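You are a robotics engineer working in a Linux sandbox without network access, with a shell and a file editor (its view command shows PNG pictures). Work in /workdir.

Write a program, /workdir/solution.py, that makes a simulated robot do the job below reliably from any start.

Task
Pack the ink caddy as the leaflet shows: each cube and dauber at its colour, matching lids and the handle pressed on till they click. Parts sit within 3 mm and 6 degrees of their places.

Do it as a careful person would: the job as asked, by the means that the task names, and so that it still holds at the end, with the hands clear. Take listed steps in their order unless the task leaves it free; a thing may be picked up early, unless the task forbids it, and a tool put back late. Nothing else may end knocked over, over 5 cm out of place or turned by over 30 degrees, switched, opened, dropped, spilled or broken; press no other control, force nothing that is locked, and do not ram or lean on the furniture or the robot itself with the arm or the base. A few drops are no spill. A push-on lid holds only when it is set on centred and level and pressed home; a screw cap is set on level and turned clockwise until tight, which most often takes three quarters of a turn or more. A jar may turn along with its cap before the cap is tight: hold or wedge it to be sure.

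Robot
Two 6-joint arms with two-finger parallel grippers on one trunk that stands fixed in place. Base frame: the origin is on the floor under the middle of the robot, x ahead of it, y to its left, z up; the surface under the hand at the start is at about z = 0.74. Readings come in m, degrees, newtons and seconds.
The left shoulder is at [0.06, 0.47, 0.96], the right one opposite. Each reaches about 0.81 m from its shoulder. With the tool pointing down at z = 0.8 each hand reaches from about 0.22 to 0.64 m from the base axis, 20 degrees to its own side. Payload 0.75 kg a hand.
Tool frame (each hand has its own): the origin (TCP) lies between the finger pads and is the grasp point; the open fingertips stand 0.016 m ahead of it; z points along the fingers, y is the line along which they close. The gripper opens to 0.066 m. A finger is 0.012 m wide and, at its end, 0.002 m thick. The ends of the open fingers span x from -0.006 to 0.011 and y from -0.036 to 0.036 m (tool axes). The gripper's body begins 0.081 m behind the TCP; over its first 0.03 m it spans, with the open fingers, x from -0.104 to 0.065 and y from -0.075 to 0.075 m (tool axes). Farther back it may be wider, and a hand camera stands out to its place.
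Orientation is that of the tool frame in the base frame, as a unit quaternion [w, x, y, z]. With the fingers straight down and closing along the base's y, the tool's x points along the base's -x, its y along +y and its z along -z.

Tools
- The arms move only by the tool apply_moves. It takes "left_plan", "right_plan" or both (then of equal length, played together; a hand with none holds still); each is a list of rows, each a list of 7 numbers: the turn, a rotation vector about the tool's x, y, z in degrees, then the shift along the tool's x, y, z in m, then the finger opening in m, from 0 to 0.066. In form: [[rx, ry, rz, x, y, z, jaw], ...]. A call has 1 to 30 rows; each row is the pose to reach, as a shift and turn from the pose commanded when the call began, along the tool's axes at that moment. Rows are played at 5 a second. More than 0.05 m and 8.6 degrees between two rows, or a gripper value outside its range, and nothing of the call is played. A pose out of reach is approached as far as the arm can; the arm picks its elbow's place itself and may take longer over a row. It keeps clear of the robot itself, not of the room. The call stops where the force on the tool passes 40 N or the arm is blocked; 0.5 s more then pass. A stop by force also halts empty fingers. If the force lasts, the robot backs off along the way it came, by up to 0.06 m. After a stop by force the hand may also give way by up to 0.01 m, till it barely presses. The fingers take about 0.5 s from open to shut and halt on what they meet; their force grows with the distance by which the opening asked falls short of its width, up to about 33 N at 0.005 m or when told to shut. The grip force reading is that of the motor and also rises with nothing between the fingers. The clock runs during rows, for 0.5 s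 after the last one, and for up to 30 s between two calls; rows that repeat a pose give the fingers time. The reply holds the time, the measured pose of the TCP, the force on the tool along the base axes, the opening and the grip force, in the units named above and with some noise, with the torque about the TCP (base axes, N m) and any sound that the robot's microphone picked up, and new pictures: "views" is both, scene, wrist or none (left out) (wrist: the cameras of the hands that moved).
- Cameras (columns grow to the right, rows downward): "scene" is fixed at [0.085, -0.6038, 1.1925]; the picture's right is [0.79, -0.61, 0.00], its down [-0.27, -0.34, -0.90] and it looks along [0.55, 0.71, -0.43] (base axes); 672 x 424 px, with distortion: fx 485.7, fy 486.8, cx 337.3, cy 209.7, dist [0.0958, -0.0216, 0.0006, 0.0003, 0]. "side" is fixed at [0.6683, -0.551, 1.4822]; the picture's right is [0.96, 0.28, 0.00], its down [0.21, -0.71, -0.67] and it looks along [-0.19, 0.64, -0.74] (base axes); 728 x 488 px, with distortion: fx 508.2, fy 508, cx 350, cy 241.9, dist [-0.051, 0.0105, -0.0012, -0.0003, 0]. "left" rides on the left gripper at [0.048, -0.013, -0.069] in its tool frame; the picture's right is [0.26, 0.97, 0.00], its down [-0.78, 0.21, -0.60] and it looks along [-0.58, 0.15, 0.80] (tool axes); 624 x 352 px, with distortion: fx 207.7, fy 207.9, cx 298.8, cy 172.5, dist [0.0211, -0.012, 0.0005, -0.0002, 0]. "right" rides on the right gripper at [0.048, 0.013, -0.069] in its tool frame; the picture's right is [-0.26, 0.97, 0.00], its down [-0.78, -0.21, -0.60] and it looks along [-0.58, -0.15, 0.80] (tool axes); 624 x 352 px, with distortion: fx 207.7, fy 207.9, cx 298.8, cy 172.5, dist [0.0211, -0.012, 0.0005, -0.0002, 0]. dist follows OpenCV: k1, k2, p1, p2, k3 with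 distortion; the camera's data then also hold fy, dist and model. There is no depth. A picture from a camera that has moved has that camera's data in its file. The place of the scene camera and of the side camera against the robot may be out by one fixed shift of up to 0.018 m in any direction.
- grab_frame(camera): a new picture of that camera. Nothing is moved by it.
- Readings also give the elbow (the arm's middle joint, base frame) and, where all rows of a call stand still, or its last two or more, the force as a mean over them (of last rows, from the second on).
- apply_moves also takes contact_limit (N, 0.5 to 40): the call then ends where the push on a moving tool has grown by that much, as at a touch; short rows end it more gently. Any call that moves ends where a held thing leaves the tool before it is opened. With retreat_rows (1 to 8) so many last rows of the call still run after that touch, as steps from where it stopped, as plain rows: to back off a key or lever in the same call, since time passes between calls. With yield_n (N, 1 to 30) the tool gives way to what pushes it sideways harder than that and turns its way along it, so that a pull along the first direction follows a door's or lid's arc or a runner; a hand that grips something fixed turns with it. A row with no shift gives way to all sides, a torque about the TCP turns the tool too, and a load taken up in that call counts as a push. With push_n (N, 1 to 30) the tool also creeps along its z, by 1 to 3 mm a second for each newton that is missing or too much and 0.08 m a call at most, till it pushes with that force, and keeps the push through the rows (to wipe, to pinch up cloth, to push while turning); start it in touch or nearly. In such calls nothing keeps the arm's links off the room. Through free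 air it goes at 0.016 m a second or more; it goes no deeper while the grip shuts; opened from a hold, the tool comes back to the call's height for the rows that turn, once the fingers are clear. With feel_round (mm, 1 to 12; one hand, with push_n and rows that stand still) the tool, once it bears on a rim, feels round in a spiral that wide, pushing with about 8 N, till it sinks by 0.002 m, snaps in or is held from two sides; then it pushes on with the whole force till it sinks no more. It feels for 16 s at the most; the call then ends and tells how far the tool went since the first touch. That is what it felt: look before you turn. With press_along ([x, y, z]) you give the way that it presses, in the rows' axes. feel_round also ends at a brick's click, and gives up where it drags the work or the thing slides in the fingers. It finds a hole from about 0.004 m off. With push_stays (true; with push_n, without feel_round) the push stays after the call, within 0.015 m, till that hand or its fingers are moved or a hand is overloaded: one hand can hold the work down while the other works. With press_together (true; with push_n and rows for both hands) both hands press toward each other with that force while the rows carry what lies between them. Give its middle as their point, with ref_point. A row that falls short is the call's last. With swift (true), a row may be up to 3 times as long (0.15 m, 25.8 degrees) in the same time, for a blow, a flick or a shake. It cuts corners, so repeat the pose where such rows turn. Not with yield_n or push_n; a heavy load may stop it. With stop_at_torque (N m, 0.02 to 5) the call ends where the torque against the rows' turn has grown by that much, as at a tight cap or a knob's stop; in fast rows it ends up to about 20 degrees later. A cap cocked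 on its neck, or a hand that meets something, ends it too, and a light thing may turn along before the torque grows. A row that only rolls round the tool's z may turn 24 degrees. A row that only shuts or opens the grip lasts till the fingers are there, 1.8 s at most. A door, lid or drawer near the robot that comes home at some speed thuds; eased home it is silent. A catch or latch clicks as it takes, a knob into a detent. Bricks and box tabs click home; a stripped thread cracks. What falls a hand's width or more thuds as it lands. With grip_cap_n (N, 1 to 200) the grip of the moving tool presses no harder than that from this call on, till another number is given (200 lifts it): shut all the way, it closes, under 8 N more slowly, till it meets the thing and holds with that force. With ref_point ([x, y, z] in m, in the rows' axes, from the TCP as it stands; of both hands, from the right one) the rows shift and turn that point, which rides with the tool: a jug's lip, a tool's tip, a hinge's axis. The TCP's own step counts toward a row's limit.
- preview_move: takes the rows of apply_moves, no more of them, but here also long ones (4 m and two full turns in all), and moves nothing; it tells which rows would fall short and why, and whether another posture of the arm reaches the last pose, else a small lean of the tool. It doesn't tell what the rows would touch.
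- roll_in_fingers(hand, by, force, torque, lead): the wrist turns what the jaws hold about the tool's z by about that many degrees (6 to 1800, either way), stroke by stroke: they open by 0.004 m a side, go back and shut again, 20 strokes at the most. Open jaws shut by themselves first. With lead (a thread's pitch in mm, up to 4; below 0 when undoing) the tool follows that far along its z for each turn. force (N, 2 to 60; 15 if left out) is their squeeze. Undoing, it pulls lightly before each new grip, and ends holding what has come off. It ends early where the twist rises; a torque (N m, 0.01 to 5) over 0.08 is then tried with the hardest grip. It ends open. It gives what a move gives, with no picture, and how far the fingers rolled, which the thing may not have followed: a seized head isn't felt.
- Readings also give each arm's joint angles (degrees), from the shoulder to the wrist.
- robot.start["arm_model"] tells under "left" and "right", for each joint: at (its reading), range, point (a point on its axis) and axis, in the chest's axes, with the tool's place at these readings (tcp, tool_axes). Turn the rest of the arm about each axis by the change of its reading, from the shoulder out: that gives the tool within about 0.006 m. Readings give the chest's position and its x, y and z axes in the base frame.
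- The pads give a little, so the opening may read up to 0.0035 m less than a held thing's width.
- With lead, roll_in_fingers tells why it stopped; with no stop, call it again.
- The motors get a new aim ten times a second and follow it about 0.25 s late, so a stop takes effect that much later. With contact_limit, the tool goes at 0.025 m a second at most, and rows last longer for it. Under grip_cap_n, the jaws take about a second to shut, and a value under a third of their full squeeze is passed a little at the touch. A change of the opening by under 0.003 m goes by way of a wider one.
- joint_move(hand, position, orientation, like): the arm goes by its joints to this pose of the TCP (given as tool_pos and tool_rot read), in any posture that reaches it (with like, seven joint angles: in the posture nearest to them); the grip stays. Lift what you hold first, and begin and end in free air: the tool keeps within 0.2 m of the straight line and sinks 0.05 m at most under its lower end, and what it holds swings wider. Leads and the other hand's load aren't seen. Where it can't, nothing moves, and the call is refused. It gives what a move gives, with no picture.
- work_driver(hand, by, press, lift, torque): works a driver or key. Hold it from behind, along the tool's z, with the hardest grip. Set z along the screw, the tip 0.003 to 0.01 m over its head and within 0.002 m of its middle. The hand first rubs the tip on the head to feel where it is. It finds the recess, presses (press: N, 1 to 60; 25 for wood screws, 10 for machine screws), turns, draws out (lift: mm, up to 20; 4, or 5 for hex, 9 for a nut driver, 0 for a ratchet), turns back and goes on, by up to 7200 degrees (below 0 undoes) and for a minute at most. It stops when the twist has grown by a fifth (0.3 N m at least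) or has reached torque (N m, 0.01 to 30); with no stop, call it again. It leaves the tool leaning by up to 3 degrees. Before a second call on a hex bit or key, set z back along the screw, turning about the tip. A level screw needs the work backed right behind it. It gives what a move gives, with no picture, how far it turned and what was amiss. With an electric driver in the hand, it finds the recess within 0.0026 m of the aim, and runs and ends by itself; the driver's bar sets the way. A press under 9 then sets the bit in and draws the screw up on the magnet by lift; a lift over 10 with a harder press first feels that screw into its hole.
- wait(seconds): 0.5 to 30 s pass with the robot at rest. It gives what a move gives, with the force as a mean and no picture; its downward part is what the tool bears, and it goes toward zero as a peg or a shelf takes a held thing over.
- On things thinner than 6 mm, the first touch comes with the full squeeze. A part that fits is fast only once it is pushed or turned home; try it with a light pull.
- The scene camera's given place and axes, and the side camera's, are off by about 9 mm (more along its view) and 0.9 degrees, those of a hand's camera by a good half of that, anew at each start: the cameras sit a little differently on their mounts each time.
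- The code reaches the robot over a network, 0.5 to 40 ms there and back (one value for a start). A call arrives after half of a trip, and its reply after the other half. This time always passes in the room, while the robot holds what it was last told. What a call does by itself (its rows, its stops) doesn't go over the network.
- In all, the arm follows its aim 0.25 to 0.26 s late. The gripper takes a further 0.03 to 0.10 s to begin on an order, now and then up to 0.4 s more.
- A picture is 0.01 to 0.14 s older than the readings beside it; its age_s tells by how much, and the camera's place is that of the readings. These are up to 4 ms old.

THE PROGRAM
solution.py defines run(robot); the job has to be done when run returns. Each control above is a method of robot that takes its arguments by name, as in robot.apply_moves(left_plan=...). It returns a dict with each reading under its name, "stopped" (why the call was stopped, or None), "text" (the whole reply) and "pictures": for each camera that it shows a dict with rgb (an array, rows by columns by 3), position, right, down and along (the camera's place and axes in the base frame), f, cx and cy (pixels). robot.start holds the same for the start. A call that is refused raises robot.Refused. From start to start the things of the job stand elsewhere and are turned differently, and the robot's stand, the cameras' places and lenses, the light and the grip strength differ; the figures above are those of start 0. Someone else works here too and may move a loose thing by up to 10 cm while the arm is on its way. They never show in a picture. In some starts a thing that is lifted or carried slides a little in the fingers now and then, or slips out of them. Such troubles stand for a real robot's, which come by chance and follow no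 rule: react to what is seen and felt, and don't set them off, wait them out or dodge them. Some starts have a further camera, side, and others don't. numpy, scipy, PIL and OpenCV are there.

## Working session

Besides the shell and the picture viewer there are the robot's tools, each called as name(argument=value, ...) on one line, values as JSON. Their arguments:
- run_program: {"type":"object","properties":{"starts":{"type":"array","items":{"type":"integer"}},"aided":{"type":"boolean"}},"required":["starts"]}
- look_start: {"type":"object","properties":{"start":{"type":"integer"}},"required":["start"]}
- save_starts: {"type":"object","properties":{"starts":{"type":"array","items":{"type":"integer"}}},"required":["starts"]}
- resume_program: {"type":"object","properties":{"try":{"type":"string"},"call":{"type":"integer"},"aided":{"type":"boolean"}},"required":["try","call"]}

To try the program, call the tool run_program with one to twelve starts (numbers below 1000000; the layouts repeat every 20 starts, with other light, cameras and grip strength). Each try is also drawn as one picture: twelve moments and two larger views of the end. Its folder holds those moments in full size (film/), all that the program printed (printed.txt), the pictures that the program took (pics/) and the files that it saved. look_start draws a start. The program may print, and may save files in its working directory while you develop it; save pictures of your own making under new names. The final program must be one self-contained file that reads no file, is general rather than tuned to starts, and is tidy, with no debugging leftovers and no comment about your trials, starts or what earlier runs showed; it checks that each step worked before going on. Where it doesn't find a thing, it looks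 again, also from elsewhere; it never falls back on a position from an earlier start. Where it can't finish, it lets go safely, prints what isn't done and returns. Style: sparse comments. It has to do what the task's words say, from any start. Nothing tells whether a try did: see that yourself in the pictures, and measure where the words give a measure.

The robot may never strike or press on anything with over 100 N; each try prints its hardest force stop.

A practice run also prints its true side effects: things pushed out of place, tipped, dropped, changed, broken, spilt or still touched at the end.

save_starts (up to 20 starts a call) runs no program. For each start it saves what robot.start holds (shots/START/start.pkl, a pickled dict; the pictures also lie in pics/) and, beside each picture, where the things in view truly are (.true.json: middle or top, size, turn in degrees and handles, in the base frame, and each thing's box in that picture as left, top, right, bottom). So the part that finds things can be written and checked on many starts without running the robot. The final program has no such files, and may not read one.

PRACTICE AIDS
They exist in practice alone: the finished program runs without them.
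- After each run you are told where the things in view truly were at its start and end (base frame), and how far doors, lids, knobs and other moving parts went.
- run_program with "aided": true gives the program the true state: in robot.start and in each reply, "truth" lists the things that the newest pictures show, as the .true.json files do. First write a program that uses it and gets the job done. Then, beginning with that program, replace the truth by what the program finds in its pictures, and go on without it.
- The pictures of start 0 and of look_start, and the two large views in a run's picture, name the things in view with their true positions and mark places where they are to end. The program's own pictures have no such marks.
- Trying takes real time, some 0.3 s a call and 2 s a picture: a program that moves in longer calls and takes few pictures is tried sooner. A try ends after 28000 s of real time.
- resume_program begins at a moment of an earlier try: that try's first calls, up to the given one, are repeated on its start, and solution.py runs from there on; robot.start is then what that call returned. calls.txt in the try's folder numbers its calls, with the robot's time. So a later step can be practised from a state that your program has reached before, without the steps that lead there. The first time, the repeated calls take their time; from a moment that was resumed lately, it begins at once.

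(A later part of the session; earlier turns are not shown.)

```bash
cd /workdir && wc -l src/*.py && cat mk.sh && cat src/a_geometry.py src/b_vision.py
```

```text
  211 src/a_geometry.py
  186 src/b_vision.py
  141 src/c_caddy.py
   75 src/d_hand.py
   54 src/e_calibration.py
  261 src/f_parts.py
  162 src/g_arm.py
  221 src/h_scene.py
  159 src/i_plan.py
  398 src/j_job.py
 1868 total
#!/bin/bash
# mk.sh: dev build (with logging);  mk.sh final: the plain program
cd /workdir
if [ "$1" = final ]; then cat src/[a-z]_*.py > solution.py; else cat src/[a-z]_*.py rec.py > solution.py; fi
python -m py_compile solution.py
"""Packs the ink caddy in the leaflet's order: cubes, lids, daubers, handle.

The caddy is drawn into reach of both arms. All poses come from fitting the edges of
simple models to the wrist pictures; the caddy also serves to calibrate the arms.
"""
import itertools

import cv2
import numpy as np
from scipy.optimize import least_squares, linear_sum_assignment
from scipy.spatial.transform import Rotation

rad, deg, norm = np.radians, np.degrees, np.linalg.norm
MM = 0.001
X, Y, Z = np.eye(3)
CORNERS = np.array(list(itertools.product((-1, 1), repeat=3)))
TABLE = 0.74


# ---------------------------------------------------------------- geometry

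def frame(R=np.eye(3), p=(0, 0, 0)):
    """A pose, or a stack of poses."""
    T = np.zeros((*np.broadcast_shapes(np.shape(R)[:-2], np.shape(p)[:-1]), 4, 4))
    T[..., :3, :3], T[..., :3, 3], T[..., 3, 3] = R, p, 1
    return T


def shift(x=0, y=0, z=0):
    return frame(p=(x, y, z))


def inv(T):
    R = T[..., :3, :3].swapaxes(-1, -2)
    return frame(R, -(R @ T[..., :3, 3:])[..., 0])


def apply(T, points):
    if T.ndim > 2:
        return points @ T[..., :3, :3].swapaxes(-1, -2) + T[..., None, :3, 3]
    return np.asarray(points) @ T[:3, :3].T + T[:3, 3]


def moved(T, step):
    return frame(T[..., :3, :3], T[..., :3, 3] + step)


def about(axis):
    """The function that gives the rotations about this axis."""
    cross = np.cross(np.eye(3), axis)

    def rotation(angle):
        angle = np.asarray(angle)[..., None, None]
        return np.eye(3) + np.sin(angle) * cross + (1 - np.cos(angle)) * (cross @ cross)
    return rotation


ry, rz = about(Y), about(Z)


def turn(vector):
    return cv2.Rodrigues(np.asarray(vector, float))[0]


def turn_of(R):
    return Rotation.from_matrix(R).as_rotvec()


def twist(x):
    return frame(turn(x[:3]), x[3:6])


def twist_of(T):
    return np.r_[turn_of(T[:3, :3]), T[:3, 3]]


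def apart(A, B):
    """The distance between two poses, and the angle in degrees."""
    change = twist_of(inv(A) @ B)
    return norm(change[3:]), deg(norm(change[:3]))


def flat(x, y, yaw=0.0, z=TABLE):
    return frame(rz(yaw), (x, y, z))


def yaw_of(T):
    return np.arctan2(T[1, 0], T[0, 0])


def tilt_of(T):
    return deg(np.arccos(np.clip(T[2, 2], -1, 1)))


def unit(v):
    v = np.asarray(v, float)
    return v / np.sqrt(v * v @ np.ones((v.shape[-1], 1)) + 1e-24)


def largest(v):
    return np.maximum(np.maximum(v[..., 0], v[..., 1]), v[..., 2])


def wrap(angle, period=2 * np.pi):
    return (angle + period / 2) % period - period / 2


def spread(degrees, millimetres):
    """Standard deviations of a twist."""
    return np.r_[rad(np.broadcast_to(degrees, 3)), MM * np.broadcast_to(millimetres, 3)]


def pointing(position, heading=0.0, lean=0.0):
    """Tool pose with the fingers down, leaning by so many degrees toward the heading."""
    return frame(rz(rad(heading)) @ ry(np.pi - rad(lean)), position)


class Box:
    def __init__(self, pose, half):
        self.pose, self.half = pose, np.asarray(half, float)

    def placed(self, T):
        return Box(T @ self.pose, self.half)

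    def distance(self, points):
        beyond = abs((points - self.pose[:3, 3]) @ self.pose[:3, :3]) - self.half
        return np.sqrt(np.maximum(beyond, 0) ** 2 @ np.ones(3)) + np.minimum(largest(beyond), 0)

    def hides(self, points, eye, margin=0.0):
        """Whether the box lies between each point and the eye."""
        start = (points - self.pose[:3, 3]) @ self.pose[:3, :3]
        way = (eye - points) @ self.pose[:3, :3] + 1e-12
        middle, span = -start / way, (self.half + margin) / abs(way)
        enter, leave = largest(middle - span), -largest(-middle - span)
        return (enter < leave) & (leave > 0) & (enter < 1)

    def crust(self, step):
        """Points on the surface, at most a step apart."""
        grid = np.stack(np.meshgrid(*[np.linspace(-1, 1, int(2 * half / step) + 2) for half in self.half]), -1).reshape(-1, 3)
        return apply(self.pose, grid[abs(grid).max(1) == 1] * self.half)

    @property
    def corners(self):
        return apply(self.pose, CORNERS * self.half)


def block(half_x, half_y, bottom, top, x=0.0, y=0.0):
    """An upright box, given in millimetres."""
    return Box(shift(x * MM, y * MM, (bottom + top) / 2 * MM), np.array([half_x, half_y, (top - bottom) / 2]) * MM)


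# ---------------------------------------------------------------- kinematics

SIDE = {"left": 1, "right": -1}
UPPER_ARM, BEND, FOREARM, HAND = np.hypot(0.0596, 0.3), np.arctan2(0.0596, 0.3), 0.3, 0.1997
LOWEST, HIGHEST = rad([-170, -60, 26, -120, 9, -168]), rad([170, 65, 150, 120, 120, 168])


def shoulder(hand):
    return np.array([0.06, 0.47 * SIDE[hand], 0.96])


def bearing(hand, spot):
    x, y, _ = spot - shoulder(hand)
    return deg(np.arctan2(y, x))


def forward(hand, q):
    s = -SIDE[hand]
    waist = rz(s * q[0])
    forearm = waist @ ry(q[1] + q[2])
    R = forearm @ rz(s * q[3]) @ ry(q[4]) @ rz(s * q[5])
    upper = waist @ ry(q[1] + BEND)[:, 2] * UPPER_ARM
    return frame(R, shoulder(hand) + upper + forearm[:, 2] * FOREARM + R[:, 2] * HAND)


def inverse(hand, T):
    """Joint angles for tool poses; beyond reach, those of the nearly stretched arm."""
    s = -SIDE[hand]
    x, y, z = np.moveaxis(T[..., :3, 3] - T[..., :3, 2] * HAND - shoulder(hand), -1, 0)
    c = np.clip((x * x + y * y + z * z - UPPER_ARM ** 2 - FOREARM ** 2) / (2 * UPPER_ARM * FOREARM), -1, 0.985)
    bend, waist = np.arccos(c), np.arctan2(y, x)
    upper = np.arctan2(np.hypot(x, y), z) - np.arctan2(FOREARM * np.sin(bend), UPPER_ARM + FOREARM * c)
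    M = (rz(waist) @ ry(upper + bend)).swapaxes(-1, -2) @ T[..., :3, :3]
    return np.stack([s * waist, upper - BEND, bend + BEND, s * np.arctan2(M[..., 1, 2], M[..., 0, 2]),
                     np.arccos(np.clip(M[..., 2, 2], -1, 1)), s * np.arctan2(M[..., 2, 1], -M[..., 2, 0])], -1)


def jacobian(hand, q):
    """Twist of the tool, in its own frame, for each joint."""
    back = inv(forward(hand, q))
    return np.array([twist_of(back @ forward(hand, q + step)) for step in np.eye(6) * 1e-6]).T / 1e-6


def joints_read(hand, reply):
    """Joint angles from both the joints' and the tool's readings."""
    q = rad(reply[f"{hand}_joint angles"])[[0, 1, 3, 4, 5, 6]]
    w, x, y, z = reply[f"{hand}_tool_rot"]
    read = frame(Rotation.from_quat([x, y, z, w]).as_matrix(), reply[f"{hand}_tool_pos"])
    J = jacobian(hand, q) / spread(0.06, 0.1)[:, None]
    miss = twist_of(inv(forward(hand, q)) @ read) / spread(0.06, 0.1)
    return q + np.linalg.solve(J.T @ J + np.eye(6) / rad(0.045) ** 2, J.T @ miss)


def nominal_mount(hand):
    s = SIDE[hand]
    along = unit([-0.5756, 0.1522 * s, 0.8034])
    right = unit(np.cross(along, Z)) * np.sign(np.cross(along, Z)[1])
    return frame(np.c_[right, np.cross(along, right), along], (0.048, -0.013 * s, -0.069))


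# ---------------------------------------------------------------- pictures and edge fitting

DARK = -np.ones(3) / np.sqrt(3)
HUES = {"red": (-5, 12, 0.36), "orange": (22, 6, 0.56), "yellow": (48, 10, 0.45),
        "green": (114, 24, 0.25), "blue": (217, 14, 0.35), "purple": (265, 18, 0.3)}

# ranges of hue, saturation and brightness, relative to the caddy's white
SHADES = {"walnut": (2, 36, 0.22, 0.8, 0.03, 0.75), "wood": (17, 52, 0.22, 0.63, 0.08, 9), "black": (-360, 360, -1, 2, -1, 0.38), "white": (-360, 360, -1, 0.16, 0.4, 9),
          "paper": (-360, 360, -1, 0.1, 0.5, 9), "table": (148, 202, 0.07, 0.3, 0.2, 9), "felt": (205, 260, 0.04, 0.25, 0.2, 0.75)}
SHADES.update({name: (hue - by, hue + by, least, 2, 0.12, 9) for name, (hue, by, least) in HUES.items()})
SHADES.update({"pale " + name: (hue - by, hue + by + 5, 0.4 * least + 0.1, 2, 0.12, 9) for name, (hue, by, least) in HUES.items()})
GLARING = {"pale orange", "pale yellow"}


def sample(image, pixels):
    grid = np.asarray(pixels, np.float32)
    values = cv2.remap(image, grid.reshape(len(grid), -1, 2), None, cv2.INTER_LINEAR)
    return values.reshape(*grid.shape[:-1], *image.shape[2:])


class View:
    """An undistorted wrist picture, with the joint angles and the opening at which it was taken."""

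    def __init__(self, picture, hand, q, opening):
        self.hand, self.q, self.opening = hand, q, opening
        self.focal = np.array([picture["f"], picture.get("fy", picture["f"])])
        self.middle = np.array([picture["cx"], picture["cy"]])
        rgb = cv2.GaussianBlur(np.float32(picture["rgb"]), (0, 0), 0.55)
        lens = np.array([[self.focal[0], 0, self.middle[0]], [0, self.focal[1], self.middle[1]], [0, 0, 1]])
        grid, _ = cv2.initUndistortRectifyMap(lens, np.float64(picture.get("dist", np.zeros(5))), None, lens, rgb.shape[1::-1], cv2.CV_32FC2)
        self.rgb = np.maximum(cv2.remap(rgb, grid, None, cv2.INTER_CUBIC, borderMode=cv2.BORDER_REPLICATE), 0)
        self.free = np.float32(((grid > 1) & (grid < np.array(rgb.shape[1::-1]) - 2)).all(2))
        self.pose = self.tool = self.white = None
        self.shades = {}

    def pixels(self, points):
        """Projects points given in the camera's frame."""
        return points[..., :2] / np.maximum(points[..., 2:], MM) * self.focal + self.middle

    def project(self, points):
        return self.pixels((points - self.pose[:3, 3]) @ self.pose[:3, :3])

    def on_plane(self, pixel, heights):
        ray = self.pose[:3, :3] @ np.r_[(pixel - self.middle) / self.focal, 1]
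        return self.pose[:3, 3] + np.multiply.outer((heights - self.pose[2, 3]) / min(ray[2], -0.02), ray)

    def shows(self, points):
        return sample(self.free, self.project(np.atleast_2d(points))) > 0.99

    def shade(self, name):
        """How well each pixel has this colour, from 0 to 1."""
        if name not in self.shades:
            hue, saturation, value = cv2.split(cv2.cvtColor(self.rgb / np.float32(self.white), cv2.COLOR_RGB2HSV))
            hue[hue > 310] -= 360
            limits = list(SHADES[name])
            if name in GLARING:
                glare = self.rgb[..., 0] > 249
                limits[:3] = limits[0] + 5 * glare, limits[1] + 15 * glare, limits[2] - 0.1 * glare
            self.shades[name] = np.ones_like(hue)
            for level, low, high, soft in zip((hue, saturation, value), limits[::2], limits[1::2], (4, 0.08, 0.1)):
                self.shades[name] *= np.clip(0.5 + np.minimum(level - low, high - level) / soft, 0, 1)
        return self.shades[name]

    def patches(self, name):
        """Middle and area of each patch of this colour."""
        mask = np.uint8(self.shade(name) * self.free > 0.5)
        mask = cv2.morphologyEx(cv2.morphologyEx(mask, cv2.MORPH_CLOSE, np.ones((5, 5))), cv2.MORPH_OPEN, np.ones((3, 3)))
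        _, _, stats, middles = cv2.connectedComponentsWithStats(mask)
        return list(zip(middles[1:], stats[1:, cv2.CC_STAT_AREA]))


def table_grid(cell):
    return np.meshgrid(np.arange(0.12, 0.9, cell), np.arange(-0.6, 0.7, cell))


def match_pattern(image, cell, pattern, size, yaws):
    """The best place of a pattern in a picture of the table from above, for each yaw; the best of these first."""
    x, y = table_grid(cell)
    a, b = np.meshgrid(*[np.arange(-size, size + 1) * cell] * 2)
    matches = []
    for yaw in rad(yaws):
        kernel = pattern(a * np.cos(yaw) + b * np.sin(yaw), b * np.cos(yaw) - a * np.sin(yaw))
        score = cv2.filter2D(np.float32(image), -1, np.float32(kernel), borderType=cv2.BORDER_CONSTANT)
        best = np.unravel_index(score.argmax(), score.shape)
        matches.append((score[best], flat(x[best], y[best], yaw)))
    return [pose for _, pose in sorted(matches, key=lambda match: -match[0])]


def edge_rows(points, along, inward, contrast):
    """Edge samples: place, direction, the way to the inner side, and the colour step going in."""
    return np.concatenate(np.broadcast_arrays(*map(np.atleast_2d, (points, along, inward, contrast))), 1).astype(float)


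def edges_at(T, edges):
    return edge_rows(apply(T, edges[:, :3]), edges[:, 3:6] @ T[:3, :3].T, edges[:, 6:9] @ T[:3, :3].T, edges[:, 9:])


def line_edge(a, b, inward, contrast, count):
    a, b = np.asarray(a, float), np.asarray(b, float)
    return edge_rows(a + (b - a) * ((np.arange(count) + 0.8) / (count + 0.6))[:, None], unit(b - a), inward, contrast)


def circle_edge(centre, radius, contrast, count=16):
    a = np.arange(count) * 2 * np.pi / count
    out = np.c_[np.cos(a), np.sin(a), 0 * a]
    return edge_rows(centre + radius * out, np.cross(Z, out), -out, contrast)


def square_edges(centre, half_x, half_y, contrast, count):
    corners = centre + np.array([[1, 1, 0], [-1, 1, 0], [-1, -1, 0], [1, -1, 0]]) * [half_x, half_y, 0]
    return np.vstack([line_edge(a, b, unit(centre - (a + b) / 2), contrast, count)
                      for a, b in zip(corners, np.roll(corners, -1, 0))])


def match_edges(view, T, edges, reach):
    """Seeks each edge across its line. Gives which are in view, their normals, the place found and its strength."""
    points = apply(T, edges[:, :3])
    at = view.pixels(points)
    along = view.pixels(points + 1e-4 * edges[:, 3:6] @ T[:3, :3].T) - at
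    inward = view.pixels(points + 1e-4 * edges[:, 6:9] @ T[:3, :3].T) - at
    normal = unit(along[:, ::-1] * [-1, 1])
    normal *= np.where((normal * inward).sum(1) < 0, -1, 1)[:, None]
    steps = np.arange(-reach - 1, reach + 1.1, 0.5)
    track = at[:, None] + normal[:, None] * steps[:, None]
    colours = sample(view.rgb, track)
    outer, inner = colours[:, :3].mean(1) + 20, colours[:, -3:].mean((1, 2))
    gain = np.clip(110 / (inner + 10), 1, 3)[:, None] * outer.mean(1, keepdims=True) / outer
    level = (colours * (gain * edges[:, 9:])[:, None]).sum(2)
    free = sample(view.free, track) > 0.99
    slope = level[:, 2:] - level[:, :-2]
    before, here, after = slope[:, :-2], slope[:, 1:-1], slope[:, 2:]
    peaks = (here >= before) & (here >= after) & (here > 2.5) & free[:, :-4] & free[:, 4:]
    merit = peaks * np.sqrt(np.maximum(here, 0)) * np.exp(-0.5 * (steps[2:-2] / (0.7 * reach)) ** 2)
    pick = np.arange(len(edges)), merit.argmax(1)
    a, b, c = before[pick], here[pick], after[pick]
    offset = steps[2:-2][pick[1]] + 0.25 * (a - c) / np.minimum(a - 2 * b + c, -1e-6)
    seen = free[:, len(steps) // 2] & (points[:, 2] > 0.015)
    return seen, normal, at + normal * offset[:, None], np.where(peaks[pick] & seen, b, 0)


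class Fit:
    """A fitted pose, with the share and number of the model's visible edge samples that lie on real edges."""

    def __init__(self, pose, share=0.0, count=0.0, information=None, hidden=0.0):
        self.pose, self.share, self.count, self.information, self.hidden = pose, share, count, information, hidden


def fit_pose(views, model, pose, sigma, reaches=(6, 4, 3, 2, 2), others=(), prior=None):
    """Refines a pose on the views. The model gives its edge samples for an eye in its own frame."""
    prior = inv(pose if prior is None else prior)
    fit = Fit(pose)
    for reach in reaches:
        rows, misses, strengths, visible, hidden = [], [], [], 0, 0
        for view in views:
            eye = view.pose[:3, 3]
            edges = model(apply(inv(pose), eye))
            for box in others:
                behind = box.hides(apply(pose, edges[:, :3]), eye, MM)
                edges, hidden = edges[~behind], hidden + behind.sum()
            if not len(edges):
                continue
            T = inv(view.pose) @ pose
            seen, normal, found, strength = match_edges(view, T, edges, reach)
            visible += seen.sum()
            use = strength > 0
            points, normal = edges[use, :3], normal[use]
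            local = apply(T, points)
            at = view.pixels(local)
            by_shift = np.stack([((view.pixels(local + 1e-5 * T[:3, k]) - at) * normal).sum(1) for k in range(3)], 1) / 1e-5
            rows.append(np.c_[np.cross(points, by_shift), by_shift])
            misses.append(((found[use] - at) * normal).sum(1))
            strengths.append(np.minimum(strength[use] / 10, 1))
        if sum(map(len, misses)) < 8:
            return Fit(pose)
        J, miss, strength = np.vstack(rows), np.concatenate(misses), np.concatenate(strengths)
        off, step = twist_of(prior @ pose), np.zeros(6)
        for scale in np.array([0.5, 0.3, 0.2, 0.2]) * reach:
            weight = strength / (1 + ((miss - J @ step) / scale) ** 2) ** 2 / (0.4 * reach) ** 2
            information = J.T @ (J * weight[:, None])
            step = np.linalg.solve(information + np.diag(sigma ** -2.0), J.T @ (weight * miss) - off / sigma ** 2)
        pose = pose @ twist(step)
        count = (strength * np.exp(-0.5 * ((miss - J @ step) / 0.7) ** 2)).sum()
        fit = Fit(pose, count / visible, count, information, hidden / (hidden + visible))
    return fit
```

```bash
cd /workdir && cat src/c_caddy.py src/d_hand.py src/e_calibration.py
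```

```text
# ---------------------------------------------------------------- the caddy

PITCH, DECK, SPINE, POCKET_FLOOR = 56 * MM, 20 * MM, 32 * MM, 14 * MM
SLOTS = [(column, row) for row in (1, -1) for column in (-1, 0, 1)]
CADDY_BOXES = [block(100, 82, 0, 20), block(98, 29, 20, 32)]


def pocket(slot, height=POCKET_FLOOR):
    return np.array([slot[0] * PITCH, slot[1] * 51 * MM, height])


def colour_bar(slot):
    return np.array([slot[0] * PITCH, slot[1] * 74.5 * MM, DECK])


def hole(slot, height=SPINE):
    return np.array([slot[0] * PITCH, slot[1] * 15 * MM, height])


def caddy_marks():
    rows = []
    for slot in SLOTS:
        rows += [square_edges(pocket(slot, DECK), 17.1 * MM, 17.1 * MM, DARK, 5), circle_edge(hole(slot), 11.3 * MM, DARK)]
        for s in (-1, 1):
            middle = colour_bar(slot) + s * 3.5 * MM * Y
            rows += [line_edge(middle - 13 * MM * X, middle + 13 * MM * X, -s * Y, DARK, 4),
                     edge_rows(colour_bar(slot) + s * 14.9 * MM * X, Y, -s * X, DARK)]
    for s in (-1, 1):
        rows += [square_edges(np.array([s * 87 * MM, 0, SPINE]), 5.25 * MM, 7.25 * MM, DARK, 2),
                 line_edge((-0.09, s * 0.08, DECK), (0.09, s * 0.08, DECK), s * Y, DARK, 14)]
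        rows += [line_edge((s * 0.098, t * 0.035, DECK), (s * 0.098, t * 0.075, DECK), s * X, DARK, 4) for t in (-1, 1)]
    return np.vstack(rows)


CADDY_MARKS = caddy_marks()


def caddy_edges(eye):
    behind = CADDY_BOXES[1].hides(CADDY_MARKS[:, :3], eye, 1.5 * MM)
    return CADDY_MARKS[~behind | (CADDY_MARKS[:, 2] > DECK + MM)]


def band_pass(image, valid):
    def blur(sigma):
        return cv2.GaussianBlur(image * valid, (0, 0), sigma) / (cv2.GaussianBlur(valid, (0, 0), sigma) + 1e-3)
    return np.tanh(3 * (blur(0.8) - blur(5))) * valid


def caddy_pattern(u, v):
    u, v = abs(u), abs(v)
    across = np.minimum(u, abs(u - PITCH))
    dark = (across < 0.017) & (abs(v - 0.051) < 0.017) | (np.hypot(across, v - 0.015) < 0.011)
    dark |= (across < 0.015) & (abs(v - 0.0745) < 0.0035)
    pattern = np.float32(np.where((u > 0.098) | (v > 0.08), -0.6, -1.0 * dark))
    return band_pass(pattern, np.ones_like(pattern))


def seek_caddy(view, last):
    """Finds the caddy anywhere in a view, turned by no more than a right angle from its last pose."""
    x, y = table_grid(3 * MM)
    pixels = view.project(np.stack([x, y, 0 * x + TABLE + 0.024], -1))
    image = band_pass(np.log(sample(view.rgb.min(2), pixels) + 12), np.float32(sample(view.free, pixels) > 0.99))
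    guesses = match_pattern(image, 3 * MM, caddy_pattern, 46, deg(yaw_of(last)) + np.arange(-90, 90, 5))
    fits = [fit_pose([view], caddy_edges, pose, spread(4, 15), (8, 6, 5, 4, 3, 2, 2)) for pose in guesses[:4]]
    return max(fits, key=lambda fit: fit.count)


def caddy_white(view, caddy):
    """The deck's colour in this view, from the spots that are least overexposed."""
    spots = [(u, v, 20) for u in (-88, -28, 28, 88) for v in (-72, -60, -45, 45, 60, 72)] + [(u, 0, 32) for u in (-72, -28, 28, 72)]
    spots = apply(caddy, np.array(spots) * MM)
    colours = sample(view.rgb, view.project(spots))[view.shows(spots)]
    usable = colours[np.argsort(colours.max(1))[:max(6, (colours.max(1) < 245).sum())]]
    return np.median(usable / usable.mean(1, keepdims=True), 0) * np.median(colours.mean(1))


def read_slots(views, caddy):
    """Which slot has which colour, from the bars and rings printed on the caddy."""
    ring = circle_edge(np.zeros(3), 10 * MM, DARK, 8)[:, :3]
    votes = np.zeros((6, 6))
    for view, (i, colour), (j, slot) in itertools.product(views, enumerate(HUES), enumerate(SLOTS)):
        marks = apply(caddy, np.r_[colour_bar(slot) + np.outer(np.linspace(-10, 10, 8) * MM, X), hole(slot) + ring])
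        votes[i, j] += sample(view.shade("pale " + colour) * view.free, view.project(marks)).sum()
    return {colour: SLOTS[j] for colour, j in zip(HUES, linear_sum_assignment(-votes)[1])}


# ---------------------------------------------------------------- the mats and the leaflet

MAT = 9 * MM
LIGHT = unit([1, 0.5, 0])
RACK, SOCKETS = block(14, 116, 9, 21.3, 70), [block(13.8, 12.1, 9, 24.5, 67.8, y) for y in (-87, 87)]
RACK_HOLES = np.array([(70, y, 21.3) for y in range(-100, 101, 40)]) * MM
LEAFLET = Box(frame(ry(rad(28))) @ shift(0.01, 0, 0.149), (0.014, 0.215, 0.155))


def top_edges(box, contrast, count):
    return square_edges(box.pose[:3, 3] + box.half * Z, *box.half[:2], contrast, count)


class Mat:
    """A felt mat with the wooden holders that are fixed on it."""

    def __init__(self, felt, holders, marks):
        self.felt, self.holders, self.pose = felt, holders, None
        self.marks = np.vstack([top_edges(felt, DARK, 25), *marks])

    def edges(self, eye):
        return self.marks


def both_mats():
    holes = [circle_edge(spot, 8.5 * MM, DARK, 10) for spot in RACK_HOLES]
    return {"left": Mat(block(91.3, 129.5, -20, 9), [RACK], [top_edges(RACK, LIGHT, 14), *holes]),
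            "right": Mat(block(96.5, 130, -20, 9), SOCKETS, [top_edges(box, LIGHT, 5) for box in SOCKETS])}


def against_table(views, name, height):
    """A picture from above that is 1 where the views show this colour and -1 where they show the table."""
    x, y = table_grid(4 * MM)
    total, count = 0, 0.5
    for view in views:
        pixels = view.project(np.stack([x, y, 0 * x + TABLE + height], -1))
        table, free = sample(view.shade("table"), pixels), sample(view.free, pixels)
        total, count = total + free * (sample(view.shade(name), pixels) * (1 - table) - table), count + free
    return total / count


def seek_mat(views, hand):
    def pattern(u, v):
        outside = np.maximum(abs(u) - 0.094, abs(v) - 0.13)
        return -np.sign(outside) * (abs(outside) < 0.02)
    image = against_table(views, "felt", MAT) * (SIDE[hand] * table_grid(4 * MM)[1] > 0)
    return match_pattern(image, 4 * MM, pattern, 45, np.arange(-44, 45, 2))[0]


def seek_leaflet(views):
    def pattern(u, v):
        return np.where((u > 0) & (abs(v) < 0.21), 1, -1) * (abs(u) < 0.016) * (abs(v) < 0.226)
    return match_pattern(against_table(views, "paper", 0), 4 * MM, pattern, 60, np.arange(-30, 31, 1.5))[0]


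# ---------------------------------------------------------------- the gripper

OPEN = 0.066
TIP = np.array([3.5, 0, 16]) * MM
WEDGE = np.array([[-1.5, 0, 16], [8.5, 0, 16], [8.5, 1.8, 16], [-1.5, 1.8, 16], [-27, 7.2, -55], [19, 7, -50],
                  [19.5, 26.5, -39], [-27, 25, -55]]) * MM
KNUCKLE = np.array([[22.5 + 7.6 * np.cos(a), y, -52.3 + 7.6 * np.sin(a)]
                    for a in rad(range(0, 360, 20)) for y in (6.8, 24.5)]) * MM
ROOT = np.array([[x, y, z] for x, z in ((23, -50), (23, -76), (-25, -58), (-10, -76)) for y in (6.8, 24.5)]) * MM


def on_finger(points, side, opening):
    return (np.asarray(points) + Y * opening / 2) * [1, side, 1]


def shell(low, high, step):
    """Points on the sides and the front of a box, given in millimetres."""
    ticks = [np.linspace(a, b, int((b - a) / by) + 2) for a, b, by in zip(low, high, (step, step, 40))]
    points = np.stack(np.meshgrid(*ticks), -1).reshape(-1, 3)
    return points[((points == low) | (points == high))[:, :2].any(1) | (points[:, 2] == high[2])] * MM


RIBS = np.r_[WEDGE[:4], [WEDGE[2:4].mean(0)]], np.r_[WEDGE[4:], [WEDGE[6:].mean(0)]]
FINGER = np.vstack([*(RIBS[0] + share * (RIBS[1] - RIBS[0]) for share in np.linspace(0, 1, 9) ** 1.4), KNUCKLE[::5], ROOT])
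# the finger rail, the bracket, the camera and the wrist, each with a margin
BODY = np.vstack([shell((-30, -79, -105), (30, 79, -72), 16), shell((-108, -31, -115), (-40, 31, -77), 16),
                  shell((38, -30, -90), (70, 30, -56), 16), shell((-36, -36, -235), (36, 36, -125), 40)])


def gripper(opening):
    return np.vstack([on_finger(FINGER, 1, opening), on_finger(FINGER, -1, opening), BODY])


def upward(tool):
    """The steepest way out between the fingers."""
    return unit(Z - tool[..., 2:3, 1] * tool[..., :3, 1])


def finger_edges(opening):
    rows = []
    for side in (1, -1):
        far, near, outer, far_root, near_root = on_finger(np.r_[WEDGE[:3], [[-0.0234, 0.00615, -0.045],
                                                                           [0.01664, 0.0203, -0.025]]], side, opening)
        rows += [line_edge(far, far_root, [1, side, 0], DARK, 24), line_edge(outer, near_root, [-1, -side, 0], DARK, 14),
                 line_edge(far + MM * X, near - MM * X, -Z, DARK, 3)]
    return np.vstack(rows)


def paint(view, points, margin):
    """Takes the outline of points, given in the camera's frame, out of the usable picture."""
    corners = np.clip(view.pixels(points), -5000, 5000)
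    hull = cv2.convexHull(corners.round().astype(np.int32))
    cv2.fillConvexPoly(view.free, hull, 0)
    cv2.polylines(view.free, [hull], True, 0, 2 * margin + 1)


def hide_fingers(view, mount):
    for side in (1, -1):
        for piece, margin in ((WEDGE, 2), (KNUCKLE, 4), (ROOT, 6)):
            paint(view, apply(inv(mount), on_finger(piece, side, view.opening)), margin)


def fit_fingers(view, hand):
    """The tool's pose in the camera's frame, from the outline of the empty fingers."""
    edges, nominal = finger_edges(view.opening), inv(nominal_mount(hand))
    view.pose = np.eye(4)
    best = Fit(nominal)
    for step in sorted(itertools.product((0, -8 * MM, 8 * MM), repeat=3), key=norm):
        fit = fit_pose([view], lambda eye: edges, nominal @ shift(*step), spread(0.6, 5), (16, 12, 8, 5, 3, 2, 2), prior=nominal)
        best = max(best, fit, key=lambda f: f.share)
        if best.share > 0.88:
            break
    return best


# ---------------------------------------------------------------- calibration

def whitening(fit, floor):
    covariance = np.linalg.inv(fit.information + np.diag(spread(10, 50) ** -2.0)) + np.diag(floor ** 2)
    return np.linalg.cholesky(np.linalg.inv(covariance)).T


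class Calibration:
    """Joint offsets, hand shifts and camera mounts of both arms, from sightings of the fingers, the caddy and the mats."""

    def __init__(self):
        self.errors = {hand: np.zeros(15) for hand in SIDE}
        self.mounts = {hand: nominal_mount(hand) for hand in SIDE}
        self.fingers, self.whites, self.sightings, self.places = {}, {}, [], {}

    def tool(self, hand, q):
        return forward(hand, q + self.errors[hand][:6]) @ shift(*self.errors[hand][6:9])

    def joints(self, hand, T):
        return wrap(inverse(hand, T @ shift(*-self.errors[hand][6:9])) - self.errors[hand][:6])

    def place(self, view):
        view.tool = self.tool(view.hand, view.q)
        view.pose, view.white = view.tool @ self.mounts[view.hand], self.whites.get(view.hand)

    def add_fingers(self, hand, fit):
        self.fingers[hand] = fit.pose, whitening(fit, spread(0.15, 0.2))
        self.mounts[hand] = inv(fit.pose)

    def add_sighting(self, mark, view, fit):
        """Notes the sight of a thing that lies flat on the table, and has not moved since it was seen under this mark."""
        self.places.setdefault(mark, np.r_[fit.pose[:2, 3], yaw_of(fit.pose)])
        self.sightings.append((view.hand, view.q, inv(view.pose) @ fit.pose, whitening(fit, spread(0.15, 0.5)), mark))

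    def pose_of(self, mark):
        return flat(*self.places[mark])

    def solve(self):
        def take(x):
            self.errors, self.places = dict(zip(SIDE, x[:30].reshape(2, 15))), dict(zip(self.places, x[30:].reshape(-1, 3)))
            self.mounts = {hand: twist(self.errors[hand][9:]) @ inv(self.fingers[hand][0]) for hand in SIDE}

        def misses(x):
            take(x)
            rows = [weight @ twist_of(inv(self.tool(hand, q) @ self.mounts[hand] @ seen) @ self.pose_of(mark))
                    for hand, q, seen, weight, mark in self.sightings]
            for hand, error in self.errors.items():
                rows += [error[:6] / rad([1.5, 0.8, 0.8, 3, 2, 3]), error[6:9] / (3 * MM), self.fingers[hand][1] @ error[9:]]
            return np.concatenate(rows)

        start = np.concatenate([*self.errors.values(), *self.places.values()])
        take(least_squares(misses, start, loss="soft_l1", f_scale=2, x_scale=0.01, ftol=1e-3).x)
```

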